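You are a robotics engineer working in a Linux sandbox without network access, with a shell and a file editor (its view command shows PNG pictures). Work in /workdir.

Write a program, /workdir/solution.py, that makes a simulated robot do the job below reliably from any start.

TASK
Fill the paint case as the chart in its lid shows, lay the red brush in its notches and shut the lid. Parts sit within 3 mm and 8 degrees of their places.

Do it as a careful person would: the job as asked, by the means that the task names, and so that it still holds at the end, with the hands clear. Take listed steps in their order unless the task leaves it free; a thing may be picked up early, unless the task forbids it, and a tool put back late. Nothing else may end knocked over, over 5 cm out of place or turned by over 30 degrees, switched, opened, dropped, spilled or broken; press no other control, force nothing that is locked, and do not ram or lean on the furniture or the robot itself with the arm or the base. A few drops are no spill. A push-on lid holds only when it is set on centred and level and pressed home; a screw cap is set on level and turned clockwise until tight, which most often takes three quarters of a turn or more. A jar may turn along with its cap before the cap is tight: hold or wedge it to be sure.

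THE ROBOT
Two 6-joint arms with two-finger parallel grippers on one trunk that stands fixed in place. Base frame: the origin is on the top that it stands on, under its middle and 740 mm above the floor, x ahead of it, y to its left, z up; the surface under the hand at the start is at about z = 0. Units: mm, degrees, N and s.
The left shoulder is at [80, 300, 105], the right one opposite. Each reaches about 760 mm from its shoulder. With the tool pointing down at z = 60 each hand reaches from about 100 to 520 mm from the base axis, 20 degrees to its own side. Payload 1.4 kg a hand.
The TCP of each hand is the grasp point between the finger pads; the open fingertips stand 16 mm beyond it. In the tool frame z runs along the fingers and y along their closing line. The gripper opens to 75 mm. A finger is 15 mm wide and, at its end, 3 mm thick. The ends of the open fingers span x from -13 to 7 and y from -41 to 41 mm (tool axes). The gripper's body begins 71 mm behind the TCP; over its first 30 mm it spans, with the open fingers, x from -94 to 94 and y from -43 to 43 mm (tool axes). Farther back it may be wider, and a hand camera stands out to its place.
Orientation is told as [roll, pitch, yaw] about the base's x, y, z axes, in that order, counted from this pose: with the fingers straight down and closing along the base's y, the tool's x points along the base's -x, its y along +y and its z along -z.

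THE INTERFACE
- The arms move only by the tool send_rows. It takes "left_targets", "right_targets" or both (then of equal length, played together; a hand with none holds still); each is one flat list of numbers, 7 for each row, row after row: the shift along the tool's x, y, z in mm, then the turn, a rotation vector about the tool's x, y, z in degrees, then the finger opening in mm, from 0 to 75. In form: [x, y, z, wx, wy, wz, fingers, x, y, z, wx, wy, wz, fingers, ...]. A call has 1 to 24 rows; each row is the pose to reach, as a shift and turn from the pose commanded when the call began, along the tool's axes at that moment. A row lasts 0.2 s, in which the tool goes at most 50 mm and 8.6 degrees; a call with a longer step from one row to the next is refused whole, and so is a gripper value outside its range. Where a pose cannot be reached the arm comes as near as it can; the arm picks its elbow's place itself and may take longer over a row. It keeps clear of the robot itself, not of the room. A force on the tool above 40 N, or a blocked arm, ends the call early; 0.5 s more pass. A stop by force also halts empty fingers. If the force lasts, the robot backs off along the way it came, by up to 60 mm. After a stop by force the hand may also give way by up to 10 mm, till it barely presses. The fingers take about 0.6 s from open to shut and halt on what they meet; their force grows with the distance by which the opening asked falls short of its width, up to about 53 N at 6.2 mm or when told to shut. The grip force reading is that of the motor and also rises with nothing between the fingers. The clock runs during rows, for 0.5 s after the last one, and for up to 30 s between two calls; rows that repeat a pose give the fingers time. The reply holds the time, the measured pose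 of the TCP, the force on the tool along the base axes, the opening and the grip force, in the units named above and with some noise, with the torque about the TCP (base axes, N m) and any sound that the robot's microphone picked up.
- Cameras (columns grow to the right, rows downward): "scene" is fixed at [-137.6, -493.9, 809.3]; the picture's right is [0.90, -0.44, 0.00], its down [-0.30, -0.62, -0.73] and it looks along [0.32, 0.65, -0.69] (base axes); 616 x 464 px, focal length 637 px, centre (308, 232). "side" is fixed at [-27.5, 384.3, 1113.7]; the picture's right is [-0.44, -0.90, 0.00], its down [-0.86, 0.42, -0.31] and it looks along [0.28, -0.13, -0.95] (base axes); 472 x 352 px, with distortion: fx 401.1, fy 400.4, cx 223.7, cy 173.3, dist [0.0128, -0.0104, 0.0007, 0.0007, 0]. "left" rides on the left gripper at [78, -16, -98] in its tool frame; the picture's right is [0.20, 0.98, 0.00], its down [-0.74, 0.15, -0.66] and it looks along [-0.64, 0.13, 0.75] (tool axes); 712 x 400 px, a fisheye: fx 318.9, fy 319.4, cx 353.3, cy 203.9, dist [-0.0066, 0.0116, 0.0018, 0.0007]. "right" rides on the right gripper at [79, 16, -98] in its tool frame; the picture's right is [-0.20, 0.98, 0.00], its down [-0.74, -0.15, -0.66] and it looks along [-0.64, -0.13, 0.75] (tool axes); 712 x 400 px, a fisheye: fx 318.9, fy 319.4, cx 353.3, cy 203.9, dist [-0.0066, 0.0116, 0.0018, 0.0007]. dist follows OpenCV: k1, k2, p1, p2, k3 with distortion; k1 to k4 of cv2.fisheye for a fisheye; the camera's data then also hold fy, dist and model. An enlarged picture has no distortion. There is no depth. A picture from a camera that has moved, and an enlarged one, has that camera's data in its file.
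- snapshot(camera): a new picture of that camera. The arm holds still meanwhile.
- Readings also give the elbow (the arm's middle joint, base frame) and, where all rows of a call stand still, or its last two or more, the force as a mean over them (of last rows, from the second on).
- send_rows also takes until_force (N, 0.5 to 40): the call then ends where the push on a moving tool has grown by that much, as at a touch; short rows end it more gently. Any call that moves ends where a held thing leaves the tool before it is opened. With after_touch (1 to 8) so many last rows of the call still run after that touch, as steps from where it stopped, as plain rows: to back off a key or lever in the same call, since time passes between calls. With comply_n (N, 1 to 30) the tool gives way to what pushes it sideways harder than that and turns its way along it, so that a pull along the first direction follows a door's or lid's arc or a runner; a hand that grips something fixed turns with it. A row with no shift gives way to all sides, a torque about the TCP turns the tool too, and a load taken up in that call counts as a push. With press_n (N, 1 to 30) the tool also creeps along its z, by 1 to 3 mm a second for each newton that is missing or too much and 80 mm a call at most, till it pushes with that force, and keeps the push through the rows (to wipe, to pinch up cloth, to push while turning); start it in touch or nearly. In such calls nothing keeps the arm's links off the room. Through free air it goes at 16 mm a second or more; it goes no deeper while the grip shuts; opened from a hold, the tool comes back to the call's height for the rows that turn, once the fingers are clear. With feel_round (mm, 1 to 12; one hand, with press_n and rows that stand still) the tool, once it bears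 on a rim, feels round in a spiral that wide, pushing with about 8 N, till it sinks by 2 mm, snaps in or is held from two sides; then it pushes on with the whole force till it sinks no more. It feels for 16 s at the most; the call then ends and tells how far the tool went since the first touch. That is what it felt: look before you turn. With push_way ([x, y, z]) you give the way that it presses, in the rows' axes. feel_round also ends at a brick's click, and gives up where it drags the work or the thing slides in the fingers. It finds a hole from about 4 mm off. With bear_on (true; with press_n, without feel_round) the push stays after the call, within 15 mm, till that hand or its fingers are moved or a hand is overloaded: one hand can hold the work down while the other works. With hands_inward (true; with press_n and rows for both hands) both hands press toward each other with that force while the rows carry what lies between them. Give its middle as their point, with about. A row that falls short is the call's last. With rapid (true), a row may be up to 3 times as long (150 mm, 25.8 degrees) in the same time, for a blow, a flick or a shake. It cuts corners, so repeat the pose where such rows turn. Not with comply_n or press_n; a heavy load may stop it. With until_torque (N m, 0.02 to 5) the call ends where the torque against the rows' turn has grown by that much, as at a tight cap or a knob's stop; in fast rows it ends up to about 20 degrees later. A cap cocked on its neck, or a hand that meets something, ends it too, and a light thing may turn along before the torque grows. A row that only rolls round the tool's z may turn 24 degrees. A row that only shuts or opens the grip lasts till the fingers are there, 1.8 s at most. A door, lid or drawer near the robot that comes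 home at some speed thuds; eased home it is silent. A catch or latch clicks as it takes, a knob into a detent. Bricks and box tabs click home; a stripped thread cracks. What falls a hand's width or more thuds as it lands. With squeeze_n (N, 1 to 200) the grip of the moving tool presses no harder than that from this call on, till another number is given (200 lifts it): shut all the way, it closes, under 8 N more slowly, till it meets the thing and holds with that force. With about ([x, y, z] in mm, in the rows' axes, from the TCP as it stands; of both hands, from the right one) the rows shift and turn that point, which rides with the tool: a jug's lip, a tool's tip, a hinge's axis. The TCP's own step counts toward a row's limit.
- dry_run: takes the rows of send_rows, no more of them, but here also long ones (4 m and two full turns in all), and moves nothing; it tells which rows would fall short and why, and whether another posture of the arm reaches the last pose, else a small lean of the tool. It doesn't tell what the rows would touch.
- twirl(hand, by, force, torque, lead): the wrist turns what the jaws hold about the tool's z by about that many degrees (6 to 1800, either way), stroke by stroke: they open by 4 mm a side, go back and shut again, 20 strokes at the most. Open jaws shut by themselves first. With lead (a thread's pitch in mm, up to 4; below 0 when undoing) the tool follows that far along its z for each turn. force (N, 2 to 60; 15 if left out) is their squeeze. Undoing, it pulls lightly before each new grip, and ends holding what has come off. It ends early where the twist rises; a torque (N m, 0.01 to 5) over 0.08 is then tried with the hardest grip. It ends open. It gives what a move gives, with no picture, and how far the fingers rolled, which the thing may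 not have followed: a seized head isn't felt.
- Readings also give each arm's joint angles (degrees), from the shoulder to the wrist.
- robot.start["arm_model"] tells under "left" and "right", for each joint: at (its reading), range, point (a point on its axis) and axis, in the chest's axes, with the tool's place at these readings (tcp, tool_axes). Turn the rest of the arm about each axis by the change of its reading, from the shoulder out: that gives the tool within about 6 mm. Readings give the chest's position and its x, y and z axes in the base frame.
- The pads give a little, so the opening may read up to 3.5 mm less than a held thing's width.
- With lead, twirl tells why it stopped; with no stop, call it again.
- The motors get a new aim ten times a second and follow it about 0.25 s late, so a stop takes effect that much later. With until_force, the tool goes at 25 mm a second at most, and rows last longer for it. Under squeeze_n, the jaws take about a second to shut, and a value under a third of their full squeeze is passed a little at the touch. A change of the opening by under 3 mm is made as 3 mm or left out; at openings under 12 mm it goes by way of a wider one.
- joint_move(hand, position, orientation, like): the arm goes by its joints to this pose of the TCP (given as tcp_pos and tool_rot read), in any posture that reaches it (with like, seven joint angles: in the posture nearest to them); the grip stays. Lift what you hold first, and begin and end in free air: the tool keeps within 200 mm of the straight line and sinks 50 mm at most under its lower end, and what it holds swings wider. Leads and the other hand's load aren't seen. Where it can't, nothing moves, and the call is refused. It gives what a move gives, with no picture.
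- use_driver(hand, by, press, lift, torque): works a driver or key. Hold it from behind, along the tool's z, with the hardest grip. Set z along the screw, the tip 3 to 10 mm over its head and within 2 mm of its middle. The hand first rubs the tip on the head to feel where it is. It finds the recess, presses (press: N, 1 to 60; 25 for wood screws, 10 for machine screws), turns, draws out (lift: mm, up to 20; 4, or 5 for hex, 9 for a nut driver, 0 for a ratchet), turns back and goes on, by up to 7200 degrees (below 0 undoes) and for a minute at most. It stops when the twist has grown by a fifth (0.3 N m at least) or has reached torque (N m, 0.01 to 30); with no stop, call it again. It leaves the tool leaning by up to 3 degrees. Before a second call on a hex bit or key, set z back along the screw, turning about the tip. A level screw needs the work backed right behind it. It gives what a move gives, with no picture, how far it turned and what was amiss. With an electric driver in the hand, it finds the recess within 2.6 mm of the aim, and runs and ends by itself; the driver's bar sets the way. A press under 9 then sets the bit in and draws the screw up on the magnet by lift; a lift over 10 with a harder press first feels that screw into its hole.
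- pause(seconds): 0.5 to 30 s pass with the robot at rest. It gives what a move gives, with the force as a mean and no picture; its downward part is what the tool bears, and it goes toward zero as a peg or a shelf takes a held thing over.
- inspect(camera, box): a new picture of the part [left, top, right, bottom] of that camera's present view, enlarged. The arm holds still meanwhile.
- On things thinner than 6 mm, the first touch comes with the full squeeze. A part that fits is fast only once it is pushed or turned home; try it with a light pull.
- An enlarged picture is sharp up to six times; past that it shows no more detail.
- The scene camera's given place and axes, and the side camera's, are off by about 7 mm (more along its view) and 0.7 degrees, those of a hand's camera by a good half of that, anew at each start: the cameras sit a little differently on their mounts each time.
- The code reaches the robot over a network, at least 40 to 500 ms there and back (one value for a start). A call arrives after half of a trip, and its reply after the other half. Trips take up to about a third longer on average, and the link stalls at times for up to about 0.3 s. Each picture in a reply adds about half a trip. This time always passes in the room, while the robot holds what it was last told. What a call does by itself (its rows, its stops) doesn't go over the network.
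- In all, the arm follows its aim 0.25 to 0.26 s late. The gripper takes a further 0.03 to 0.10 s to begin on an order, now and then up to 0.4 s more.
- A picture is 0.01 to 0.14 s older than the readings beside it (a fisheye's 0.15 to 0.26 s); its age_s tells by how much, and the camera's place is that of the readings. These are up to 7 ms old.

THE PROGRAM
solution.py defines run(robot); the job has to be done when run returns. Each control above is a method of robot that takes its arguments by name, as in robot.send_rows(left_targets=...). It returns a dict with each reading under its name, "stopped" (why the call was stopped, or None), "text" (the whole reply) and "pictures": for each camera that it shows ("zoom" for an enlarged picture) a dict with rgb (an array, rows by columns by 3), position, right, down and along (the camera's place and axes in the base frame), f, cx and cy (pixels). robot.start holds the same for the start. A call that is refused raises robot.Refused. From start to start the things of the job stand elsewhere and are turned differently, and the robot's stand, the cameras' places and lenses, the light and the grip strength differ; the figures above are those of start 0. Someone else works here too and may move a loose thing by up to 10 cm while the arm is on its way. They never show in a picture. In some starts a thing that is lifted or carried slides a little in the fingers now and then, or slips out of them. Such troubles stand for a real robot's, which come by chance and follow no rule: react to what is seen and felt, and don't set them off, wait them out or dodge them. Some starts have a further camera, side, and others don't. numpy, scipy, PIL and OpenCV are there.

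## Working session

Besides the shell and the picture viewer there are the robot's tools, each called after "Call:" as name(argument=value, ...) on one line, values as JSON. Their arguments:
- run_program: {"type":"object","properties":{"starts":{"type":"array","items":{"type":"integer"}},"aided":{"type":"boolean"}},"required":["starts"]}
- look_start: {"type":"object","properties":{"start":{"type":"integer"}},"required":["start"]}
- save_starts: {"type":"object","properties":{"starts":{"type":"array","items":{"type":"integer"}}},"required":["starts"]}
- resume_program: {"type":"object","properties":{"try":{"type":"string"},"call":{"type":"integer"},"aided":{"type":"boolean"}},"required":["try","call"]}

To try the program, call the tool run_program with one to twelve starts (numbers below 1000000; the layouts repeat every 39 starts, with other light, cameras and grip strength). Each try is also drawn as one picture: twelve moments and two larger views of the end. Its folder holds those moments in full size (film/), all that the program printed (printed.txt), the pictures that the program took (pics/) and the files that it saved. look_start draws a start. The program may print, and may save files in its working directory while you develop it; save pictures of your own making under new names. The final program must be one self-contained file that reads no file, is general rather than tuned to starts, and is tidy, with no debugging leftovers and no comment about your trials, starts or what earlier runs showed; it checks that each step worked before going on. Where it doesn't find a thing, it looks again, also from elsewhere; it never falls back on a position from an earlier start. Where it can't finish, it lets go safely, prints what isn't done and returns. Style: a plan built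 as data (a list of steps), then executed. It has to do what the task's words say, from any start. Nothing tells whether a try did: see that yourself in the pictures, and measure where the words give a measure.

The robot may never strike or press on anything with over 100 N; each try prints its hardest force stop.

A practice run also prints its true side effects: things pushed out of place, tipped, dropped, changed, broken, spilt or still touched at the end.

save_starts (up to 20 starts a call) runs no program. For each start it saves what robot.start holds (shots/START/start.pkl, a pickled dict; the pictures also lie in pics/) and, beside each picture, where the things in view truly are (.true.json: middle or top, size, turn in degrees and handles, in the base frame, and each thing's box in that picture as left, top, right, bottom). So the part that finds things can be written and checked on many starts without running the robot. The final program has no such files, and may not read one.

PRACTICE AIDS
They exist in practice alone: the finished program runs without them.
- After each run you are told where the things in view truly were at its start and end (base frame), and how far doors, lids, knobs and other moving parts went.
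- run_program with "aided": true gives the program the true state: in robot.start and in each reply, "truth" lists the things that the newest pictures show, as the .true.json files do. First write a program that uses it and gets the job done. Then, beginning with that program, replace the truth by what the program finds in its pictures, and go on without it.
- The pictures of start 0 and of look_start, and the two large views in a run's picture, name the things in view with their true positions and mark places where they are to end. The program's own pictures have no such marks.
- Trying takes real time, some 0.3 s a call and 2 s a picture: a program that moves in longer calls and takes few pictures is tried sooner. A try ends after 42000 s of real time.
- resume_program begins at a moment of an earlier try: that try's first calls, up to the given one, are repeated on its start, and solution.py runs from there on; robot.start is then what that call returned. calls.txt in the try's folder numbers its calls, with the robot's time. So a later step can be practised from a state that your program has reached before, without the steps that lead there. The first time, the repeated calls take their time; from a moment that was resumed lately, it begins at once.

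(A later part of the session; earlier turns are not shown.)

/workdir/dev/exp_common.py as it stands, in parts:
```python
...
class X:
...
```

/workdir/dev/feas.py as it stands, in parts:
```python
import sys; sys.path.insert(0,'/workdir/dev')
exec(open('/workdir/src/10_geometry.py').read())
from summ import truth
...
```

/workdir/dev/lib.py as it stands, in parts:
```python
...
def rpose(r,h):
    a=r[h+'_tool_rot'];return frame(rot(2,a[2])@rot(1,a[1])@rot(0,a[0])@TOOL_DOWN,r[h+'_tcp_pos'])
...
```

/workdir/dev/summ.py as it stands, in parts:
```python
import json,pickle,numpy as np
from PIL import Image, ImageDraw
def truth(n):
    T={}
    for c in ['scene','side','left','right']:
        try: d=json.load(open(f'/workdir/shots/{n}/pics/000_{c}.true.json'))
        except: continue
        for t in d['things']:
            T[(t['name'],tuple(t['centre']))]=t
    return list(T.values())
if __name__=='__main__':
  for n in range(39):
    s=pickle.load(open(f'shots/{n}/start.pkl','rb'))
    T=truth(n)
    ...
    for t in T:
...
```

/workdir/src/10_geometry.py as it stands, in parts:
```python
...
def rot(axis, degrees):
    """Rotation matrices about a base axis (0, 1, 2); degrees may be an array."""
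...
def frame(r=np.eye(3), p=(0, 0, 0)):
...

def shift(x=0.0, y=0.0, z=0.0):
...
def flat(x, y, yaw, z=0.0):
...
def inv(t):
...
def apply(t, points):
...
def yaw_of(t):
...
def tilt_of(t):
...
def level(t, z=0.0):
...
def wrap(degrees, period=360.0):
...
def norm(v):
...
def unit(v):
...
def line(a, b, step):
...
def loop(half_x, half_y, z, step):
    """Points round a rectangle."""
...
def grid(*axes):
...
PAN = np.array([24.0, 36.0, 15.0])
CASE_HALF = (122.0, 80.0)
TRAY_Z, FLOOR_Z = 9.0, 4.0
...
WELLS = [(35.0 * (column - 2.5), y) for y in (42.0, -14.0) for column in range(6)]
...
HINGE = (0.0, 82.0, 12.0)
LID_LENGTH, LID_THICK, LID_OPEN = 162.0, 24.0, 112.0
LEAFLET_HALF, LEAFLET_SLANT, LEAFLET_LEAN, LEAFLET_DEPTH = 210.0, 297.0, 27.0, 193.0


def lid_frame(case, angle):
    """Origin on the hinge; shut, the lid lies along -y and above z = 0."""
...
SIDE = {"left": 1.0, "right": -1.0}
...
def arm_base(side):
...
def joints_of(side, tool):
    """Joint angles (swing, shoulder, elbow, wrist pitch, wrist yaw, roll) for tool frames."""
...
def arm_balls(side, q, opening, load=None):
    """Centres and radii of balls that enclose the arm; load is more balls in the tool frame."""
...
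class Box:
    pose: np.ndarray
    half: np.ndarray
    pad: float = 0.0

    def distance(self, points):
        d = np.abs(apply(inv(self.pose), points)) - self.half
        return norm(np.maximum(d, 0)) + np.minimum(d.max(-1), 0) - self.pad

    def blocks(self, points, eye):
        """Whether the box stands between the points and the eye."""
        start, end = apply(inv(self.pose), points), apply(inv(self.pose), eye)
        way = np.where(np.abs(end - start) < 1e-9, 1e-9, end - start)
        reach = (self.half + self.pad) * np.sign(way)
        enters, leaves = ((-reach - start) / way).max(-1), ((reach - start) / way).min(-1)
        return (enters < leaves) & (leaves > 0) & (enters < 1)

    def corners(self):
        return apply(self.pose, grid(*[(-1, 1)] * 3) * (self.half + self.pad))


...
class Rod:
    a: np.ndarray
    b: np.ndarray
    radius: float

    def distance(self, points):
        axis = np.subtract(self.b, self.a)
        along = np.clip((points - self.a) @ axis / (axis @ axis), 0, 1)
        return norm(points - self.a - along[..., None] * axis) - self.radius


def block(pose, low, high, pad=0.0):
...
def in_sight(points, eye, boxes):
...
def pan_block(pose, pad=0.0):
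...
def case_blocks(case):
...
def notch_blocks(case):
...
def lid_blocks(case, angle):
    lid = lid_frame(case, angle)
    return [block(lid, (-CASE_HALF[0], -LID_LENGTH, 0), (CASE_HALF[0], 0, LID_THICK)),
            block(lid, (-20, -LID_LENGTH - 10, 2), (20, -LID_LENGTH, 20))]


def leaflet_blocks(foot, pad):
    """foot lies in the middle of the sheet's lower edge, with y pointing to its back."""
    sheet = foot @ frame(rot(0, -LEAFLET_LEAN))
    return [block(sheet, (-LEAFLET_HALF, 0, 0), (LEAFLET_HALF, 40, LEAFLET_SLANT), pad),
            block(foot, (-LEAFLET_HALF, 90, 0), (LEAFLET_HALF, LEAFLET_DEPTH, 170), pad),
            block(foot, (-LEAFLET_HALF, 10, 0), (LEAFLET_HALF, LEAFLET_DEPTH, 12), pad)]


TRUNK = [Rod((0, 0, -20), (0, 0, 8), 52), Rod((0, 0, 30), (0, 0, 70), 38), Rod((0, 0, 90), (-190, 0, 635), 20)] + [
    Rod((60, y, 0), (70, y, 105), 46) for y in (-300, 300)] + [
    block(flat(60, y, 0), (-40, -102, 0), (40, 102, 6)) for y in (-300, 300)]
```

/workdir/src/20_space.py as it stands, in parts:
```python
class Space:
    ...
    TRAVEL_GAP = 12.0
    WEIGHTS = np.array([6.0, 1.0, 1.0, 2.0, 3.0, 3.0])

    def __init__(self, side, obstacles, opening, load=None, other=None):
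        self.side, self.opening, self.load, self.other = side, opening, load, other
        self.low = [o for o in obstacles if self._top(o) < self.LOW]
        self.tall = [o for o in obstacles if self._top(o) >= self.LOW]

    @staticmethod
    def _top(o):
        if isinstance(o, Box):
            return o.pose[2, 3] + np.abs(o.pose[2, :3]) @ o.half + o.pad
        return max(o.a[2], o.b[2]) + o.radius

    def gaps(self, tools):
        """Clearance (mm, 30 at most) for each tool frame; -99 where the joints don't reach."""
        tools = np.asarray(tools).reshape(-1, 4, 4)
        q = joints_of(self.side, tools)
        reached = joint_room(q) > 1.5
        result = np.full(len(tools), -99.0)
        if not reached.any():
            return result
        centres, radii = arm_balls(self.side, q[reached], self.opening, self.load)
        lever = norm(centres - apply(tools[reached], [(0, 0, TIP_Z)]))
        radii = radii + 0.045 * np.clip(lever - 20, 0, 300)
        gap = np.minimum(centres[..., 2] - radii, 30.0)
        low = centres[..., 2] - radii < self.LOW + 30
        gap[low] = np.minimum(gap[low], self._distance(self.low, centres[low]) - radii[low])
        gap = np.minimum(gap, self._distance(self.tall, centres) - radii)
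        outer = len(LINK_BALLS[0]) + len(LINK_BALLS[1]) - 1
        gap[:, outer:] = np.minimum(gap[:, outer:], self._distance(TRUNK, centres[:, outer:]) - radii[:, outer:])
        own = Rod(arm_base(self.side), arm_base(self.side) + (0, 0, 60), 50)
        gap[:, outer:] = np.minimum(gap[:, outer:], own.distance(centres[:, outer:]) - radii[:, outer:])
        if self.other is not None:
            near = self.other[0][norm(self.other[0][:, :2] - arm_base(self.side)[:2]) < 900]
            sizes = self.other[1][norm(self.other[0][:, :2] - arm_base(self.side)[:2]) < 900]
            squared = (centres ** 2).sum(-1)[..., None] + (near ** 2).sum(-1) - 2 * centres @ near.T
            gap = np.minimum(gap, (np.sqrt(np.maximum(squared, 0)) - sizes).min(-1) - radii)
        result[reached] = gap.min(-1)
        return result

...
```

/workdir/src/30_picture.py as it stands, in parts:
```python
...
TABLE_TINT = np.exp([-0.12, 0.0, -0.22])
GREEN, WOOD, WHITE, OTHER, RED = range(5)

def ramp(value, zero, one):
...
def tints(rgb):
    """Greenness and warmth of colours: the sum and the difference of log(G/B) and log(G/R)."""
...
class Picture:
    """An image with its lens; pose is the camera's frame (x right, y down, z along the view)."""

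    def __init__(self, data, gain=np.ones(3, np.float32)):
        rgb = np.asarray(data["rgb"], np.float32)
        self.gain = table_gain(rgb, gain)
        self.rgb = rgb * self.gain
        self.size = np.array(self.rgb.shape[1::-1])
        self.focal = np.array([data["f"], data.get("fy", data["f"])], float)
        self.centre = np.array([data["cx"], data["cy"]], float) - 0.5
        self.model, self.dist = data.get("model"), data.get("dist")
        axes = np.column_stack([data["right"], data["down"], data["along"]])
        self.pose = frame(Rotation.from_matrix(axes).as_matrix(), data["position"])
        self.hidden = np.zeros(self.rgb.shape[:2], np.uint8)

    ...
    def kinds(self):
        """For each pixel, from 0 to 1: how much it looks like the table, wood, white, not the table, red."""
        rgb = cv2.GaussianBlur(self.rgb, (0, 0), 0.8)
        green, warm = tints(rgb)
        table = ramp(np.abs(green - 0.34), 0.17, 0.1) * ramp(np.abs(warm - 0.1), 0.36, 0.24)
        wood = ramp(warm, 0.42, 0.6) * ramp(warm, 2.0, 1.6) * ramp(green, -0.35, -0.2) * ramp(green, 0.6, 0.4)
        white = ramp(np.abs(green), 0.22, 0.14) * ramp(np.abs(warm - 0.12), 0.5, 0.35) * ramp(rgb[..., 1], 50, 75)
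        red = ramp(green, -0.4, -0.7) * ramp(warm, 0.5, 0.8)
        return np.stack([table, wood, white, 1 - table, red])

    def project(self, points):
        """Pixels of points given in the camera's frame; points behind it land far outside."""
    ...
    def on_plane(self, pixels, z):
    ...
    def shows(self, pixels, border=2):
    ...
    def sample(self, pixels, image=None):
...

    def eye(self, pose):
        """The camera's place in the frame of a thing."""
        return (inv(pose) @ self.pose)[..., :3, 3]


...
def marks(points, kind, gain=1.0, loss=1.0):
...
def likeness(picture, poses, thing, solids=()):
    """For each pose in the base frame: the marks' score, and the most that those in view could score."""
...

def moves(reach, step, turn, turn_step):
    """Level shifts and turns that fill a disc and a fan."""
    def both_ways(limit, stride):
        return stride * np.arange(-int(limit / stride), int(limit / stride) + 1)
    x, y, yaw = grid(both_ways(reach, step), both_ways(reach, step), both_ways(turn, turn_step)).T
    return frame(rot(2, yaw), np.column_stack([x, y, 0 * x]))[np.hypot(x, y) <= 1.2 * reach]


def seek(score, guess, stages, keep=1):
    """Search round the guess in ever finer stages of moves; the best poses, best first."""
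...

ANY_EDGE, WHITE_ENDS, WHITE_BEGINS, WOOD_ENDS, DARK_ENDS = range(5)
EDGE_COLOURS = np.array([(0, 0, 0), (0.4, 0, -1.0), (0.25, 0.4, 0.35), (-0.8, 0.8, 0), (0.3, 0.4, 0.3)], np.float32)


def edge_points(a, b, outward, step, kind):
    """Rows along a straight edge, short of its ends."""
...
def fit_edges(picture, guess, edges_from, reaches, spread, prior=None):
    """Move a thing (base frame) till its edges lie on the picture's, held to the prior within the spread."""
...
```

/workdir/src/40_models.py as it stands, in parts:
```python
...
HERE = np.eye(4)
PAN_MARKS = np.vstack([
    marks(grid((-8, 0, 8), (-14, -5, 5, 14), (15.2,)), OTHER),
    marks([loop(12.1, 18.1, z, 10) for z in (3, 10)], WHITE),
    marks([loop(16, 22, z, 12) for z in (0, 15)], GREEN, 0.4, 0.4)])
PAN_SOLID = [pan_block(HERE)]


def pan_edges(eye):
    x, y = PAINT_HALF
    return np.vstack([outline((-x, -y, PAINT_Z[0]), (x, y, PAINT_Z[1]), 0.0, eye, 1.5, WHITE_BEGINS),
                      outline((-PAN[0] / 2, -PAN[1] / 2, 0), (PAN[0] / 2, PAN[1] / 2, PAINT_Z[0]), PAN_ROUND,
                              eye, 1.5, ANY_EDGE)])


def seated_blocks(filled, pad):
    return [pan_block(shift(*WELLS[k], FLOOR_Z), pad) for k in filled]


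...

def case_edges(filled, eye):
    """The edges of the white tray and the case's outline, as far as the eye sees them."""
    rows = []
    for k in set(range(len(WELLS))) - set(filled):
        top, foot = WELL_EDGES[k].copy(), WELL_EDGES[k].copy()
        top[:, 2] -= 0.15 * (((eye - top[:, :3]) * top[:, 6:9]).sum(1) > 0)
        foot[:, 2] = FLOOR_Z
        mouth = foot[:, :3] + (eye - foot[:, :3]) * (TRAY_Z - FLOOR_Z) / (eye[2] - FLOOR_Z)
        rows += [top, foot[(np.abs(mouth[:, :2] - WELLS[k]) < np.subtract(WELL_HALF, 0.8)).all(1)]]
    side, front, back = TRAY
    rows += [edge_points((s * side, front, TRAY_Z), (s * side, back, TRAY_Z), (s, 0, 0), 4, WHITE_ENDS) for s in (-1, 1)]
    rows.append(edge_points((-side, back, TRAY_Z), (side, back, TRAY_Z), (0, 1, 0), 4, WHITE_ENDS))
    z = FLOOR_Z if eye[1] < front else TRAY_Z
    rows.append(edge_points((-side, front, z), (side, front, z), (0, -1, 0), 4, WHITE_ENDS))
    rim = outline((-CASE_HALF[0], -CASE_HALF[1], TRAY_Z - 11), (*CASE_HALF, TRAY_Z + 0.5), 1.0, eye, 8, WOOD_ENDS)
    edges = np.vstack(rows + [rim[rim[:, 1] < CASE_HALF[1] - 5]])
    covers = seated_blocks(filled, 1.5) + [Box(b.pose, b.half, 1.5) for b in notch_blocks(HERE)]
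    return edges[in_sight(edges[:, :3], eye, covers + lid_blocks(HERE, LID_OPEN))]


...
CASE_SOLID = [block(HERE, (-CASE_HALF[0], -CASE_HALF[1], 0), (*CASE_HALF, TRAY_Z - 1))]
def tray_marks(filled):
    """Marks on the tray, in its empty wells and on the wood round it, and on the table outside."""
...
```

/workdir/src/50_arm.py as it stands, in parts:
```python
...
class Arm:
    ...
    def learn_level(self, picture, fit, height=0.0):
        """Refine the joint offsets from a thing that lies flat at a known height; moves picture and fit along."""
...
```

View /workdir/view/m.png

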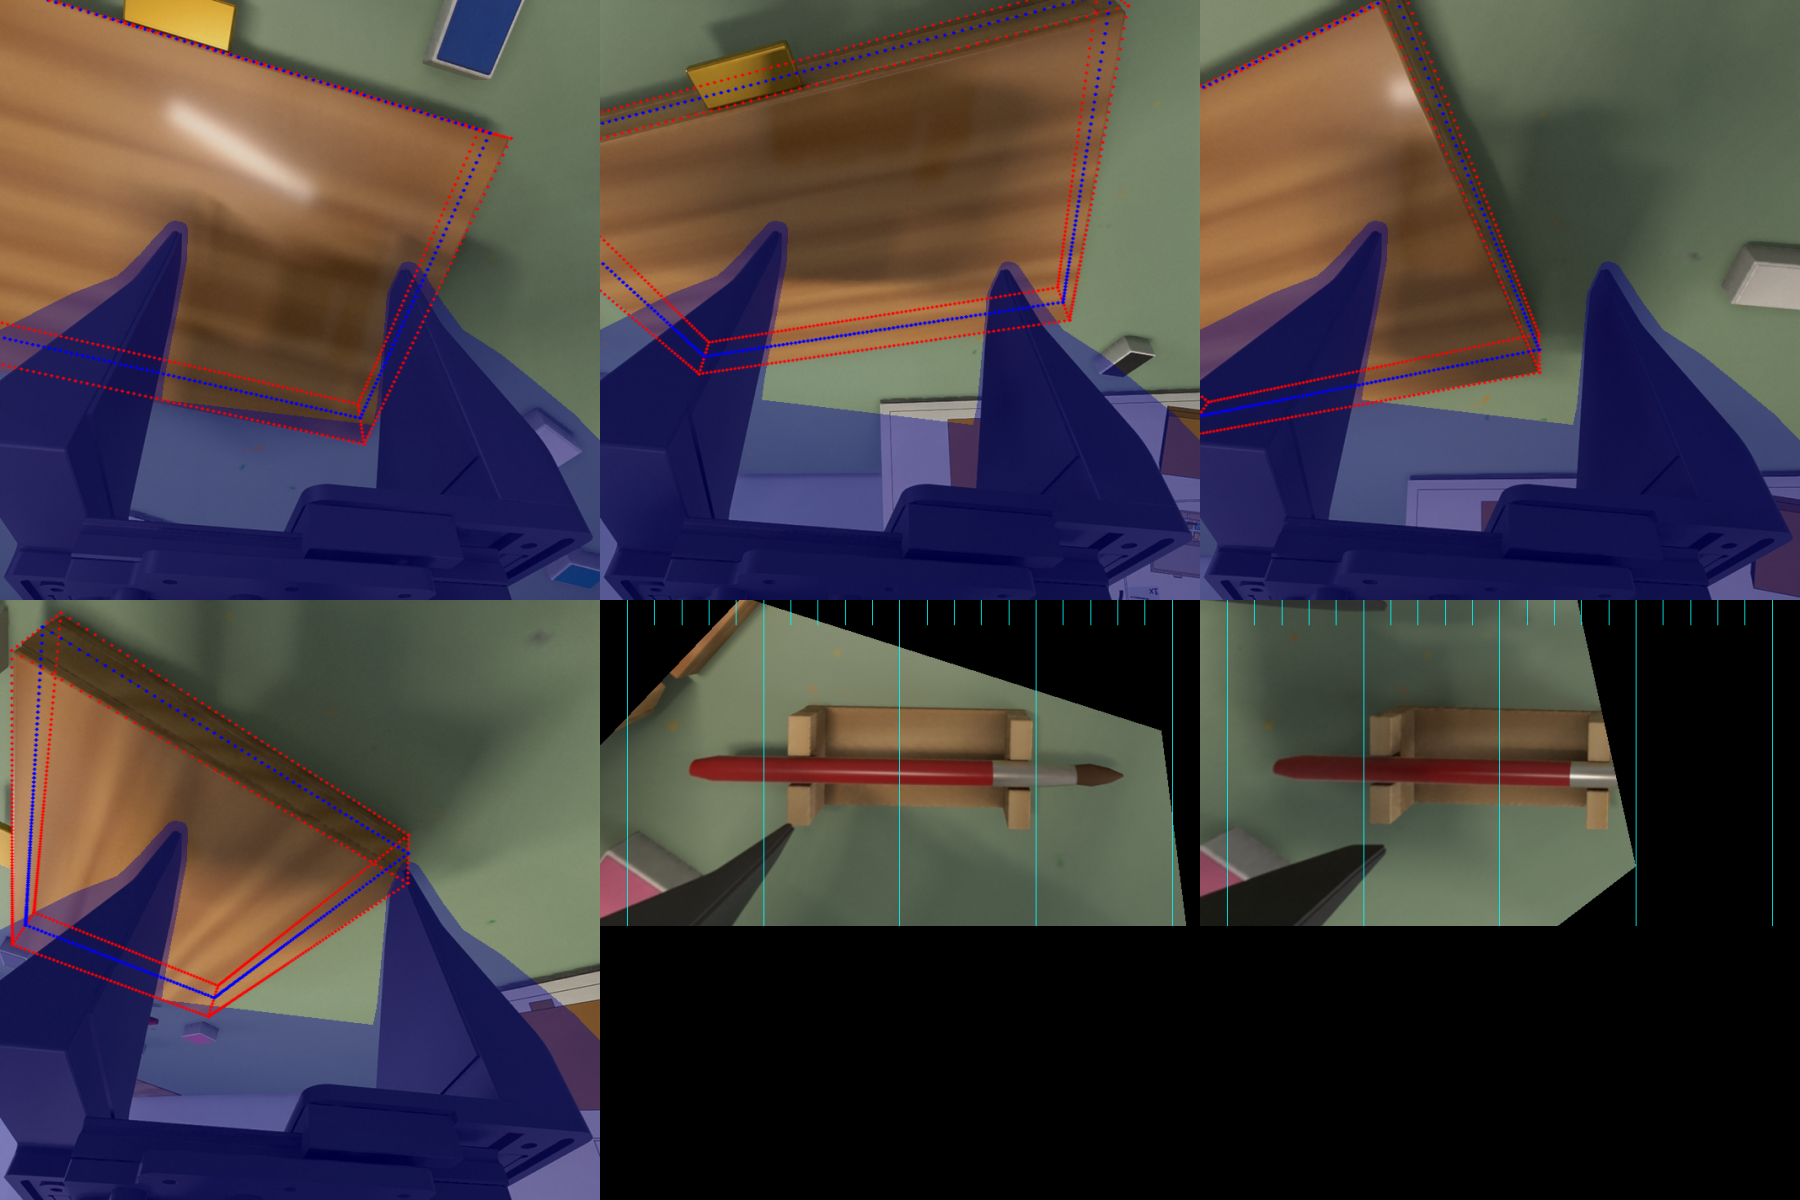

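```bash
cd /workdir
python - <<'E'
import re
p='src/10_geometry.py';s=open(p).read()
s=s.replace('''LID_LENGTH, LID_THICK, LID_OPEN = 162.0, 24.0, 112.0
LEAFLET_HALF, LEAFLET_SLANT, LEAFLET_LEAN, LEAFLET_DEPTH = 210.0, 297.0, 27.0, 193.0
''','''LID_LENGTH, LID_INNER, LID_OUTER, LID_OPEN = 162.0, -2.0, 18.0, 112.0
SWATCHES = np.array([(35.0 * (column - 2.5), y, 14.0) for y in (-104.0, -49.0) for column in range(6)])
BRUSH_HALF, BRUSH_RADIUS, FERRULE_X, REST_Z, LAID_Z = 78.0, 4.5, 32.0, 18.0, 15.0
''')
s=s.replace('''    return [block(lid, (-CASE_HALF[0], -LID_LENGTH, 0), (CASE_HALF[0], 0, LID_THICK)),
            block(lid, (-20, -LID_LENGTH - 10, 2), (20, -LID_LENGTH, 20))]
''','''    return [block(lid, (-CASE_HALF[0], -LID_LENGTH, LID_INNER), (CASE_HALF[0], 0, LID_OUTER)),
            block(lid, (-19, -LID_LENGTH - 13, 8), (19, -LID_LENGTH, LID_OUTER + 1))]
''')
a=s.index('def leaflet_blocks');b=s.index('TRUNK = ')
s=s[:a]+'''def brush_block(pose, pad=0.0):
    return Box(pose, np.array([BRUSH_HALF, BRUSH_RADIUS, BRUSH_RADIUS]), pad)


def rest_blocks(rest):
    return [block(rest, (-45, -20, 0), (45, 20, 5))] + [block(rest, (x - 5, -20, 0), (x + 5, 20, 20)) for x in (-40, 40)]


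'''+s[b:]
s=s.replace('''    pad: float = 0.0

    def distance''','''    pad: float = 0.0

    @property
    def top(self):
        return self.pose[2, 3] + np.abs(self.pose[2, :3]) @ self.half + self.pad

    def distance''')
s=s.replace('''    radius: float

    def distance''','''    radius: float

    @property
    def top(self):
        return max(self.a[2], self.b[2]) + self.radius

    def distance''')
s=s.replace('''TRUNK = [Rod((0, 0, -20), (0, 0, 8), 52), Rod((0, 0, 30), (0, 0, 70), 38), Rod((0, 0, 90), (-190, 0, 635), 20)] + [
    Rod((60, y, 0), (70, y, 105), 46) for y in (-300, 300)] + [
    block(flat(60, y, 0), (-40, -102, 0), (40, 102, 6)) for y in (-300, 300)]
''','''POSTS = [Rod((0, 0, -20), (0, 0, 8), 52), Rod((0, 0, 30), (0, 0, 70), 38), Rod((0, 0, 90), (-190, 0, 635), 20),
         Rod((60, 300, 0), (70, 300, 105), 46), Rod((60, -300, 0), (70, -300, 105), 46)]
FOOT_PLATES = [block(flat(60, y, 0), (-40, -102, 0), (40, 102, 6)) for y in (-300, 300)]
TRUNK = POSTS + FOOT_PLATES
''')
open(p,'w').write(s)
p='src/20_space.py';s=open(p).read()
a=s.index('    @staticmethod\n    def _top');b=s.index('    def gaps')
s=s[:a]+s[b:]
s=s.replace('self._top(o)','o.top')
s=s.replace('''            near = self.other[0][norm(self.other[0][:, :2] - arm_base(self.side)[:2]) < 900]
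            sizes = self.other[1][norm(self.other[0][:, :2] - arm_base(self.side)[:2]) < 900]
''','''            near, sizes = self.other
''')
open(p,'w').write(s)

p='src/30_picture.py';s=open(p).read()
s=s.replace('GREEN, WOOD, WHITE, OTHER, RED = range(5)','GREEN, WOOD, WHITE, RED, NOT_GREEN, NOT_RED = range(6)')
s=s.replace('''how much it looks like the table, wood, white, not the table, red."""''','''how much it looks like each of the kinds GREEN to NOT_RED."""''')
s=s.replace('np.stack([table, wood, white, 1 - table, red])','np.stack([table, wood, white, red, 1 - table, 1 - red])')
s=s.replace('''    def __init__(self, data, gain=np.ones(3, np.float32)):
        rgb''','''    def __init__(self, data, gain=np.ones(3, np.float32), skew=1.0):
        self.skew = np.radians(skew)
        rgb''')
s=s.replace('''"""An image with its lens; pose is the camera's frame (x right, y down, z along the view)."""''','''"""An image with its lens; pose is the camera's frame (x right, y down, z along the view), good to skew."""''')
s=s.replace('''    def eye(self, pose):''','''    def hide_balls(self, centres, radii):
        """Mark what balls cover as hidden; their centres are given in the base frame."""
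        local = apply(inv(self.pose), centres)
        for at, point, radius in zip(self.project(local), local, radii):
            if np.abs(at).max() < 3000 and point[2] > radius:
                size = self.focal[0] * (radius / (norm(point) if self.model == "fisheye" else point[2]) + self.skew)
                cv2.circle(self.hidden, (int(at[0]), int(at[1])), int(size), 1, -1)

    def sharpness(self, points):
        """Pixels to a millimetre at these points."""
        return self.focal[0] / norm(points - self.pose[:3, 3])

    def doubt(self, points):
        """How far off (mm) a point on the table may be placed by this picture."""
        way = self.pose[:3, 3] - points
        return 3 + self.skew * norm(way) ** 2 / np.maximum(way[..., 2], 1)

    def eye(self, pose):''')
s=s.replace('''ANY_EDGE, WHITE_ENDS, WHITE_BEGINS, WOOD_ENDS, DARK_ENDS = range(5)
EDGE_COLOURS = np.array([(0, 0, 0), (0.4, 0, -1.0), (0.25, 0.4, 0.35), (-0.8, 0.8, 0), (0.3, 0.4, 0.3)], np.float32)
''','''ANY_EDGE, WHITE_ENDS, WHITE_BEGINS, WOOD_ENDS, DARK_ENDS, RED_ENDS = range(6)
EDGE_COLOURS = np.array([(0, 0, 0), (0.4, 0, -1.0), (0.25, 0.4, 0.35), (-0.8, 0.8, 0), (0.3, 0.4, 0.3),
                         (-0.45, 0.85, 0)], np.float32)
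''')
s=s.replace('''def moves(reach''','''def match(picture, poses, thing, solids=(), least=0.5):
    """The share of the best possible score; marks out of view count as misses if less than `least` are in view."""
    score, most = likeness(picture, poses, thing, solids)
    return score / np.maximum(most, least * thing[:, 4].sum())


def moves(reach''')
open(p,'w').write(s)

p='src/40_models.py';s=open(p).read()
s=s.replace('(15.2,)), OTHER)','(15.2,)), NOT_GREEN)')
s=s.replace('''PAN_SOLID = [pan_block(HERE)]
''','''PAN_SOLID = [pan_block(HERE)]
BLOB_CORE = marks(grid((-6, 0, 6), (-6, 0, 6), (15,)), NOT_GREEN)
BLOB_RING = marks(apply(frame(rot(2, np.arange(0, 360, 30))), [(34, 0, 7)]), GREEN, 1.0, 0.0)
BRUSH_MARKS = np.vstack([
    marks(line((-73, 0, 0), (FERRULE_X - 3, 0, 0), 5), RED),
    marks(grid(np.linspace(-70, 60, 10), (-11, 11), (0,)), NOT_RED, 0.2, 1.0),
    marks(grid((-92, -84, 37, 44, 51), (0,), (0,)), NOT_RED, 0.4, 1.0),
    marks(grid((38, 46, 54, 68), (0,), (0,)), NOT_GREEN, 0.7, 0.7),
    marks(grid((-90, -70, 70, 90), (-22, 22), (0,)), GREEN, 0.3, 0.0)])
''')
s=s.replace('''def seated_blocks''','''def brush_edges(eye):
    """The outline of the red handle."""
    toward = unit(eye * (0, 1, 1))
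    across = np.cross((1, 0, 0), toward)
    rows = [edge_points((-62, 0, 0) + s * BRUSH_RADIUS * across, (FERRULE_X, 0, 0) + s * BRUSH_RADIUS * across,
                        s * across, 2, RED_ENDS) for s in (1, -1)]
    for x, radius, outward in ((FERRULE_X, BRUSH_RADIUS - 0.2, 1), (-BRUSH_HALF, 1.5 * (eye[0] < -BRUSH_HALF), -1)):
        middle = (x, 0, 0) + radius * toward
        rows.append(edge_points(middle - 1.3 * across, middle + 1.3 * across, (outward, 0, 0), 0.25, RED_ENDS))
    return np.vstack(rows)


def seated_blocks''')
s=s.replace('def case_edges(filled, eye):','def case_edges(filled, lid, eye):').replace('lid_blocks(HERE, LID_OPEN))]','lid_blocks(HERE, lid))]')
open(p,'w').write(s)
E
cat > src/45_table.py <<'E'


# ---------------------------------------------------------------------------
# The table top
# ---------------------------------------------------------------------------

def disc(radius):
    return cv2.getStructuringElement(cv2.MORPH_ELLIPSE, (2 * int(round(radius)) + 1,) * 2)


class Table:
    """A map of where the top was seen bare. As an obstacle, it is every wide patch that was not: walls, the leaflet."""

    STEP = 5.0
    XS, YS = np.arange(-450, 950, STEP), np.arange(-950, 950, STEP)
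    CELLS = grid(XS, YS, (0,)).reshape(len(XS), len(YS), 3)
    TALL, WIDE = 275.0, 150.0
    top = np.inf

    def __init__(self):
        self.bare = np.zeros(self.CELLS.shape[:2], bool)
        self.unseen = np.ones(self.bare.shape)
        self.to_tall = self.to_wall = self.to_edge = np.zeros(self.bare.shape)

    def add(self, picture, blockers):
        """Note the bare table that a picture shows, and where it shows something else."""
        green = cv2.morphologyEx(np.uint8(picture.kinds[GREEN] > 0.5), cv2.MORPH_CLOSE, disc(2))
        sure = cv2.erode(green, disc(0.7 * picture.skew * picture.focal[0]))
        pixels = picture.pixels(self.CELLS)
        shown = picture.shows(pixels) & (picture.doubt(self.CELLS) < 40)
        cells, pixels = self.CELLS[shown], pixels[shown]
        self.bare[shown] |= picture.sample(pixels, sure) > 0
        plain = ramp(picture.sharpness(cells), 0.35, 0.7) * in_sight(cells, picture.pose[:3, 3], blockers)
        self.unseen[shown] *= 1 - plain * np.where(picture.sample(pixels, green) > 0, 0.98, 0.65)

    def under(self, boxes, margin):
        mask = np.zeros(self.bare.shape, np.uint8)
        for box in boxes:
            corners = (box.corners()[:, 1::-1] - (self.YS[0], self.XS[0])) / self.STEP
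            cv2.fillConvexPoly(mask, cv2.convexHull(np.round(corners).astype(np.int32)), 1)
        return cv2.dilate(mask, disc(margin / self.STEP)) > 0

    def update(self, known):
        """Work the distances out anew; known are boxes that account for what is not bare."""
        _, labels, stats, _ = cv2.connectedComponentsWithStats(np.uint8(self.bare))
        low = self.bare & (stats[labels, cv2.CC_STAT_AREA] * self.STEP ** 2 > 4000) | self.under(known, 15)
        table = cv2.fillConvexPoly(np.zeros(low.shape, np.uint8), cv2.convexHull(cv2.findNonZero(np.uint8(low))), 1)
        room = np.maximum.accumulate(table[::-1])[::-1]
        doubtful = np.uint8(~low & (room == table))
        wide = cv2.morphologyEx(doubtful, cv2.MORPH_OPEN, disc(self.WIDE / 2 / self.STEP))
        tall = doubtful & cv2.dilate(wide, disc(0.22 * self.WIDE / self.STEP))
        self.to_tall, self.to_wall, self.to_edge = self._signed(1 - tall), self._signed(room), self._signed(table)

    def _signed(self, free):
        inside, outside = (cv2.distanceTransform(mask, cv2.DIST_L2, 5) for mask in (free, 1 - free))
        return self.STEP * (inside - outside)

    def at(self, values, points):
        index = (points[..., :2] - (self.XS[0], self.YS[0])) / self.STEP + 0.5
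        index = np.clip(index, 0, np.subtract(values.shape, 1)).astype(int)
        return values[index[..., 0], index[..., 1]]

    def distance(self, points):
        beside, above = self.at(self.to_tall, points), points[..., 2] - self.TALL
        tall = np.where((beside > 0) & (above > 0), np.hypot(beside, above), np.maximum(beside, above))
        return np.minimum(tall, self.at(self.to_wall, points))
E
cat > src/47_find.py <<'E'


# ---------------------------------------------------------------------------
# Finding things in a picture
# ---------------------------------------------------------------------------

ON_TABLE = (9, 9, 4, 3, 3, 6)


def reaches(picture, pose, slack):
    """Ever shorter search lengths (pixels) for a thing whose guess may be slack mm off."""
    first = max(3.0, slack * picture.sharpness(pose[:3, 3]))
    return (*np.geomspace(first, 2, 2 + int(2.2 * np.log(first / 2))), 2)


def level_frames(points, yaws=(0,)):
    return frame(rot(2, np.asarray(yaws, float))[None], np.asarray(points)[:, None]).reshape(-1, 4, 4)


def peaks(poses, values, least, apart, most):
    """The best poses that score at least so much and lie well apart."""
    values, best = values.copy(), []
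    while len(best) < most and len(values) and values.max() >= least:
        best.append(poses[values.argmax()])
        values[norm(poses[:, :2, 3] - best[-1][:2, 3]) < apart] = -np.inf
    return best


def scored(score, poses):
    return np.concatenate([score(poses[k:k + 3000]) for k in range(0, len(poses), 3000)] + [[]])


def fit_case(picture, guess, filled, lid, slack=3.0):
    """The case's fit near a guess, or None if the picture does not bear it out."""
    fit = fit_edges(picture, guess, lambda eye: case_edges(filled, lid, eye), reaches(picture, guess, slack), [9] * 6)
    if fit.share < 0.62 or fit.found < 70 or tilt_of(fit.pose) > 9 or abs(fit.pose[2, 3]) > 30:
        return None
    solids = CASE_SOLID + lid_blocks(HERE, lid) + seated_blocks(filled, 1.0)
    return fit if match(picture, fit.pose[None], tray_marks(filled), solids, 0.15)[0] > 0.45 else None


def find_case(picture, guesses, stages, filled, lid):
    """Search for the case from a set of level guesses."""
    thing, solids = tray_marks(filled), CASE_SOLID + lid_blocks(HERE, lid)[:1]

    def score(poses):
        return likeness(picture, poses, thing, solids)[0]

    if len(guesses) > 300:
        guesses = guesses[np.argsort(scored(lambda poses: likeness(picture, poses, thing[::5])[0], guesses))[-300:]]
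    fits = [fit_case(picture, pose, filled, lid, 5.0) for pose in seek(score, guesses, stages, 4)]
    return max(filter(None, fits), key=lambda fit: fit.found * fit.share, default=None)


def fit_pan(picture, guess, slack=3.0, spread=ON_TABLE):
    fit = fit_edges(picture, guess, pan_edges, reaches(picture, guess, slack), spread)
    return fit if fit.share > 0.5 and fit.found > 30 else None


def find_pans(picture, places):
    """Fits of the pans that stand upright on the table at any of these places."""
    def score(poses):
        return match(picture, poses, PAN_MARKS, PAN_SOLID)

    places = places[picture.shows(picture.pixels(places), 0) & (picture.sharpness(places) > 0.42)]
    poses = level_frames(places)
    poses = poses[scored(lambda some: match(picture, some, BLOB_CORE), poses) > 0.5]
    poses = poses[scored(lambda some: match(picture, some, BLOB_RING), poses) > 0.45]
    poses = level_frames(poses[:, :3, 3], range(0, 180, 20))
    fits = []
    for pose in peaks(poses, scored(score, poses), 0.3, 26, 24):
        pose = seek(score, pose, [moves(3, 1.5, 12, 4)])[0]
        fit = fit_pan(picture, pose)
        if fit and fit.share > 0.6 and score(fit.pose[None])[0] > 0.4:
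            fits.append(fit)
    return fits


def fit_brush(picture, guess, slack=4.0, spread=(9, 9, 2, 0.1, 1, 6)):
    fit = fit_edges(picture, guess, brush_edges, reaches(picture, guess, slack), spread)
    return fit if fit.share > 0.7 and fit.found > 25 else None


def find_brush(picture, heights):
    """The fit of a brush that lies level at one of these heights, or None."""
    def score(poses):
        return match(picture, poses, BRUSH_MARKS, least=0.8)

    red = np.argwhere((picture.kinds[RED] > 0.7) & (picture.hidden == 0))[:, ::-1]
    fits = []
    for z in heights if len(red) else ():
        places = picture.on_plane(red, z)
        places = np.unique(np.round(places[picture.sharpness(places) > 0.42] / (5, 5, 0.5)) * (5, 5, 0.5), axis=0)
        poses = level_frames(places, range(0, 360, 6)) @ shift((BRUSH_HALF - FERRULE_X) / 2)
        for pose in peaks(poses, scored(score, poses), 0.45, 60, 2):
            fit = fit_brush(picture, seek(score, pose, [moves(5, 1, 4, 1)])[0])
            if fit:
                fits.append((score(fit.pose[None])[0] + fit.share, fit))
    rating, fit = max(fits, key=lambda rated: rated[0], default=(0, None))
    return fit if rating > 1.45 else None


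def colour_at(picture, points, least=0.5):
    """The median colour at those of the points that the picture shows, if enough of them."""
    pixels = picture.pixels(points)
    shown = picture.shows(pixels)
    return np.median(picture.sample(pixels[shown]), 0) if shown.mean() >= least else None


def pan_colour(picture, pose):
    """The paint's colour against that of the table round the pan."""
    paint = colour_at(picture, apply(pose, grid(np.linspace(-6, 6, 5), np.linspace(-11, 11, 7), (PAN[2],))))
    pixels = picture.pixels(apply(level(pose), np.vstack([loop(12 + d, 18 + d, 0, 5) for d in (10, 18)])))
    pixels = pixels[picture.shows(pixels) & (picture.sample(pixels, picture.kinds[GREEN]) > 0.7)]
    if paint is None or len(pixels) < 8:
        return None
    return paint / np.percentile(picture.sample(pixels)[:, 1], 65) * TABLE_SHADE


def swatch_colour(picture, case, k):
    """A swatch's colour against that of the paper beside it."""
    swatch = lid_frame(case, LID_OPEN) @ shift(*SWATCHES[k])
    if unit(picture.eye(swatch))[2] > -0.4:
        return None
    ink = colour_at(picture, apply(swatch, grid(np.linspace(-7, 7, 5), np.linspace(-11, 11, 7), (0,))), 0.7)
    paper = colour_at(picture, apply(swatch, grid((-17.5, 17.5), np.linspace(-12, 12, 7), (0,))))
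    if ink is None or paper is None or abs(tints(paper)[0]) > 0.2 or paper[1] < 50:
        return None
    return ink / paper
E
cat > src/55_scene.py <<'E'


# ---------------------------------------------------------------------------
# What is known of the things
# ---------------------------------------------------------------------------

TABLE_SHADE = 0.72
NEAR_ARMS = [block(flat(60, 300 * s, 0), (-90, -70, 0), (330, 70, 1)) for s in (1, -1)] + [
    block(HERE, (-50, -50, 0), (50, 50, 1))]


def colour_gap(a, b):
    """How unlike two colours are; lightness counts less than tint, as shadows change it."""
    d = np.log(np.asarray(a) + 0.08) - np.log(np.asarray(b) + 0.08)
    light = d.mean(-1, keepdims=True)
    return np.sqrt(((d - light) ** 2).sum(-1) + 0.6 * light[..., 0] ** 2)


def best_colour(readings):
    """The median of the sharpest few (sharpness, colour) readings."""
    return np.median([colour for _, colour in sorted(readings, key=lambda reading: -reading[0])[:5]], 0)


@dataclass(eq=False)
class Pan:
    pose: np.ndarray
    doubt: float
    readings: list = field(default_factory=list)

    @property
    def colour(self):
        return best_colour(self.readings)


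class Scene:
    """The things on the table, kept up to date from each wide picture."""

    def __init__(self):
        self.table = Table()
        self.case, self.case_doubt, self.lid = None, np.inf, LID_OPEN
        self.swatches = [[] for _ in WELLS]
        self.pans, self.filled = [], []
        self.brush, self.brush_doubt, self.rest = None, np.inf, None

    def lid_blocks(self):
        return [] if self.case is None else lid_blocks(self.case, self.lid)

    def low_blocks(self, without=None):
        boxes = [pan_block(pan.pose) for pan in self.pans if pan is not without]
        if self.case is not None:
            boxes += case_blocks(self.case) + notch_blocks(self.case)
            boxes += [pan_block(self.case @ shift(*WELLS[k], FLOOR_Z)) for k in self.filled]
        if self.brush is not None:
            boxes.append(brush_block(self.brush))
        return boxes + ([] if self.rest is None else rest_blocks(self.rest))

    def obstacles(self, without=None):
        """Till the case is found, its lid may stand anywhere."""
        lid = self.lid_blocks() or [block(HERE, (170, -900, 0), (900, 900, 175))]
        return self.low_blocks(without) + lid + [self.table]

    def take_in(self, picture, arm=None):
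        self.track_case(picture, arm)
        self.track_pans(picture, arm)
        self.track_brush(picture)
        self.table.add(picture, self.lid_blocks())
        self.update_table()

    def update_table(self):
        lid = [] if self.case is None else lid_blocks(self.case, LID_OPEN)[:1]
        self.table.update(self.low_blocks() + lid + NEAR_ARMS + FOOT_PLATES)

    def track_case(self, picture, arm):
        """Find the case in a picture, near where it was if that is known. Gives the fit or None."""
        if self.case is None:
            self.table.add(picture, [])
            places = Table.CELLS[::2, ::2][cv2.erode(np.uint8(~self.table.bare), disc(11))[::2, ::2] > 0]
            places = places[picture.shows(picture.pixels(places)) & (picture.sharpness(places) > 0.42)]
            places = places[(norm(places - (350, 0, 0)) < 420) & (places[:, 0] > 130)]
            guesses, stages = level_frames(places, range(0, 360, 6)), [moves(4, 4, 3, 3), moves(3, 1, 2, 1)]
            fit = find_case(picture, guesses, stages, self.filled, self.lid) if len(places) else None
        else:
            fit = self.refind_case(picture)
        if fit is None:
            return None
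        if arm:
            arm.learn_level(picture, fit)
        doubt = picture.doubt(fit.pose[:3, 3])
        if self.case is None or doubt < self.case_doubt + 8 or norm(fit.pose[:2, 3] - self.case[:2, 3]) > 1.5 * doubt:
            self.case, self.case_doubt = level(fit.pose), doubt
        for k, readings in enumerate(self.swatches if self.lid == LID_OPEN else []):
            colour = swatch_colour(picture, fit.pose, k)
            if colour is not None:
                readings.append((picture.sharpness(fit.pose[:3, 3]), colour))
        return fit

    def refind_case(self, picture):
        tray = apply(self.case, grid(np.linspace(-110, 110, 7), (-60, -14, 42), (TRAY_Z,)))
        if (picture.shows(picture.pixels(tray)) & in_sight(tray, picture.pose[:3, 3], self.lid_blocks())).sum() < 4:
            return None
        near = find_case(picture, self.case[None], [moves(15, 3, 4, 2), moves(2, 1, 1, 1)], self.filled, self.lid)
        if near and near.share > 0.78:
            return near
        far = find_case(picture, self.case @ moves(120, 7, 30, 5), [moves(4, 4, 3, 3), moves(3, 1, 2, 1)],
                        self.filled, self.lid)
        return max(filter(None, (near, far)), key=lambda fit: fit.found * fit.share, default=None)

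    def track_pans(self, picture, arm):
        """Merge the pans in a picture with the known ones; forget those in whose place it shows bare table."""
        places = Table.CELLS[40:-20, 30:-30].reshape(-1, 3)
        if self.case is not None:
            places = places[case_blocks(self.case)[0].distance(places) > 8]
        sightings = []
        for fit in find_pans(picture, places):
            colour, doubt = pan_colour(picture, fit.pose), picture.doubt(fit.pose[:3, 3])
            if colour is not None and doubt < 45:
                sightings.append(Pan(level(fit.pose), doubt, [(picture.sharpness(fit.pose[:3, 3]), colour)]))
        costs = np.array([[norm(new.pose[:2, 3] - old.pose[:2, 3]) / (12 + new.doubt + old.doubt)
                           + colour_gap(new.colour, old.colour) for old in self.pans] for new in sightings])
        costs = np.minimum(costs.reshape(len(sightings), len(self.pans)), 1.4)
        pairs = [(sightings[i], self.pans[j]) for i, j in zip(*linear_sum_assignment(costs)) if costs[i, j] < 1.4]
        for new, old in pairs:
            old.readings += new.readings
            if new.doubt < old.doubt + 3:
                old.pose, old.doubt = new.pose, new.doubt
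        met = [pan for pair in pairs for pan in pair]
        self.pans = [pan for pan in self.pans if pan in met or not self.gone(picture, pan)]
        self.pans += [pan for pan in sightings if pan not in met]

    @staticmethod
    def gone(picture, pan):
        """Whether the picture shows bare table all over where a pan should be."""
        place = pan.pose[:3, 3]
        reach = 1 + picture.doubt(place) / 2
        pixels = picture.pixels(place + grid((-reach, 0, reach), (-reach, 0, reach), (8,)))
        return (picture.sharpness(place) > 0.6 and picture.shows(pixels, 12).all()
                and picture.sample(pixels, picture.kinds[GREEN]).mean() > 0.85)

    def track_brush(self, picture):
        fit = find_brush(picture, (REST_Z,))
        if fit:
            doubt = picture.doubt(fit.pose[:3, 3])
            if doubt < self.brush_doubt + 3 or norm(fit.pose[:2, 3] - self.brush[:2, 3]) > 15 + 2 * doubt:
                self.brush, self.brush_doubt, self.rest = level(fit.pose, REST_Z), doubt, level(fit.pose)

    def assignment(self):
        """For each empty well whose colour has been found, the pan."""
        wells = [k for k, readings in enumerate(self.swatches) if readings and k not in self.filled]
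        if not wells or not self.pans:
            return {}
        chart = np.array([best_colour(self.swatches[k]) for k in wells])
        costs = np.minimum(colour_gap(chart[:, None], np.array([pan.colour for pan in self.pans])), 0.5)
        return {wells[i]: self.pans[j] for i, j in zip(*linear_sum_assignment(costs ** 2)) if costs[i, j] < 0.5}

    def hiding_places(self):
        """Points on the table where something may still lie unseen, each with how likely that is."""
        weight = self.table.unseen * ~self.table.under(self.low_blocks() + FOOT_PLATES, 10)
        weight = cv2.erode(weight, disc(2))[::4, ::4]
        places = Table.CELLS[::4, ::4] + (0, 0, 8)
        middle = (330, 0, 0) if self.case is None else self.case[:3, 3]
        weight = weight * ramp(norm(places - middle), 620, 380)
        weight *= ramp(np.minimum(*(norm(places - arm_base(side)) for side in SIDE)), 760, 640)
        weight *= np.where(self.table.at(self.table.to_edge, places) > 0, 1.0, 0.15)
        return places[weight > 0.01], weight[weight > 0.01]
E
cd dev; cat > t_find.py <<'E'
from lib import *
from summ import truth
class A: pass
tot=0;cols=[];chart=[]
for n in map(int,sys.argv[1:]):
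    s=pickle.load(open(f'/workdir/shots/{n}/start.pkl','rb'));T=truth(n);sc=Scene();t0=time.time();txt=''
    for cam in ('scene','side'):
        if cam not in s['pictures']: continue
        p=Picture(s['pictures'][cam])
        for h in SIDE: p.hide_balls(*arm_balls(h,joints_of(h,rpose(s,h)),75))
        sc.take_in(p);txt+=' %s:%s,%d'%(cam,sc.case is not None,len(sc.pans))
    P=np.array([t['centre'][:2] for t in T if t['name']=='paint pan']);e=[norm(P-q.pose[:2,3]).min() for q in sc.pans]
    c=[t for t in T if t['name']=='paint case'][0];b=[t for t in T if t['name']=='watercolour brush'][0]
    er=lambda X,t:None if X is None else (int(norm(X[:2,3]-t['centre'][:2])),int(wrap(yaw_of(X)-t['yaw'])))
    print(n,txt,'case',er(sc.case,c),'brush',er(sc.brush,b),'pans',np.round(sorted(e)[::-1][:4]),'chart',sum(map(bool,sc.swatches)),'as',len(sc.assignment()),'%.1fs'%(time.time()-t0))
    cols+=[(n,q.colour) for q,x in zip(sc.pans,e) if x<30];chart+=[(n,k,best_colour(r)) for k,r in enumerate(sc.swatches) if r]
pickle.dump((cols,chart),open('cols.pkl','wb'))
E
python t_find.py $(seq 0 38)
```

```text
0  scene:True,8 side:True,8 case (6, 0) brush (11, -1) pans [14. 14. 14. 14.] chart 12 as 8 2.5s
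1  scene:False,0 side:False,0 case None brush None pans [] chart 0 as 0 0.3s
2  scene:True,5 side:True,5 case (5, 0) brush (5, 0) pans [11.  8.  7.  6.] chart 12 as 5 2.0s
3  scene:True,5 side:True,6 case (9, 0) brush None pans [10. 10.  9.  8.] chart 3 as 3 2.5s
4  scene:False,1 side:False,1 case None brush None pans [38.] chart 0 as 0 1.2s
5  scene:False,4 side:False,4 case None brush None pans [9. 5. 3. 1.] chart 0 as 0 0.6s
6  scene:False,1 side:False,1 case None brush None pans [7.] chart 0 as 0 0.4s
7  scene:False,0 side:False,0 case None brush None pans [] chart 0 as 0 0.3s
8  scene:False,0 side:False,4 case None brush (2, 0) pans [3. 2. 1. 1.] chart 0 as 0 2.0s
9  scene:False,0 side:False,5 case None brush None pans [16. 16.  9.  9.] chart 0 as 0 2.7s
10  scene:True,6 side:True,6 case (9, 0) brush (20, 0) pans [31. 27. 23. 22.] chart 12 as 5 2.3s
11  scene:True,6 side:True,6 case (11, 0) brush None pans [12. 12. 12. 10.] chart 12 as 6 4.0s
12  scene:False,3 side:False,3 case None brush None pans [8. 6. 5.] chart 0 as 0 1.0s
13  scene:False,5 side:False,5 case None brush None pans [12. 12. 11. 10.] chart 0 as 0 1.6s
14  scene:True,8 side:True,8 case (5, 0) brush (4, 0) pans [11.  7.  6.  5.] chart 8 as 6 2.6s
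15  scene:False,0 side:False,1 case None brush (1, 0) pans [3.] chart 0 as 0 0.5s
16  scene:True,3 side:True,3 case (8, 0) brush None pans [21. 17. 12.] chart 9 as 2 1.8s
17  scene:False,5 side:False,5 case None brush (10, -2) pans [17. 17. 13. 10.] chart 0 as 0 1.8s
18  scene:True,10 side:True,10 case (8, 0) brush (4, -1) pans [4. 4. 3. 3.] chart 12 as 10 4.3s
19  scene:False,4 side:False,4 case None brush None pans [17. 16. 16. 15.] chart 0 as 0 1.6s
20  scene:False,0 side:False,4 case None brush (3, 0) pans [8. 3. 2. 2.] chart 0 as 0 3.0s
21  scene:True,5 side:True,8 case (9, 0) brush (12, 0) pans [23. 11. 10.  8.] chart 8 as 6 5.4s
22  scene:False,8 side:False,8 case None brush (9, 0) pans [13. 12. 11. 10.] chart 0 as 0 1.9s
23  scene:False,0 side:False,3 case None brush (8, 0) pans [9. 6. 4.] chart 0 as 0 1.6s
24  scene:True,5 side:True,5 case (6, 0) brush (6, -1) pans [13. 10.  9.  9.] chart 11 as 5 2.1s
25  scene:True,5 side:True,5 case (14, 0) brush (6, -1) pans [9. 9. 8. 8.] chart 0 as 0 2.3s
26  scene:False,0 side:True,5 case (24, 0) brush (14, 0) pans [18. 17. 12. 10.] chart 1 as 0 2.2s
27  scene:False,0 side:False,0 case None brush None pans [] chart 0 as 0 0.3s
28  scene:False,4 side:False,4 case None brush None pans [9. 7. 6. 4.] chart 0 as 0 1.4s
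29  scene:False,6 side:False,6 case None brush (20, 0) pans [22. 20. 19. 18.] chart 0 as 0 2.0s
30  scene:False,0 side:False,0 case None brush None pans [] chart 0 as 0 0.3s
31  scene:True,7 side:True,7 case (13, 0) brush None pans [17. 17. 16. 15.] chart 12 as 7 4.0s
32  scene:False,4 side:False,4 case None brush (34, 179) pans [11. 10. 10.  7.] chart 0 as 0 0.7s
33  scene:False,5 side:False,5 case None brush None pans [7. 7. 7. 6.] chart 0 as 0 2.3s
34  scene:True,8 side:True,8 case (9, 0) brush (15, 0) pans [23. 22. 13. 13.] chart 8 as 7 4.4s
35  scene:False,0 side:False,2 case None brush None pans [14. 12.] chart 0 as 0 2.0s
36  scene:False,0 side:True,4 case (7, 0) brush (7, 0) pans [6. 6. 6. 4.] chart 5 as 2 2.1s
37  scene:False,8 side:False,8 case None brush None pans [6. 6. 6. 5.] chart 0 as 0 1.9s
38  scene:True,2 side:True,2 case (8, 0) brush None pans [11. 10.] chart 0 as 0 2.8s
```

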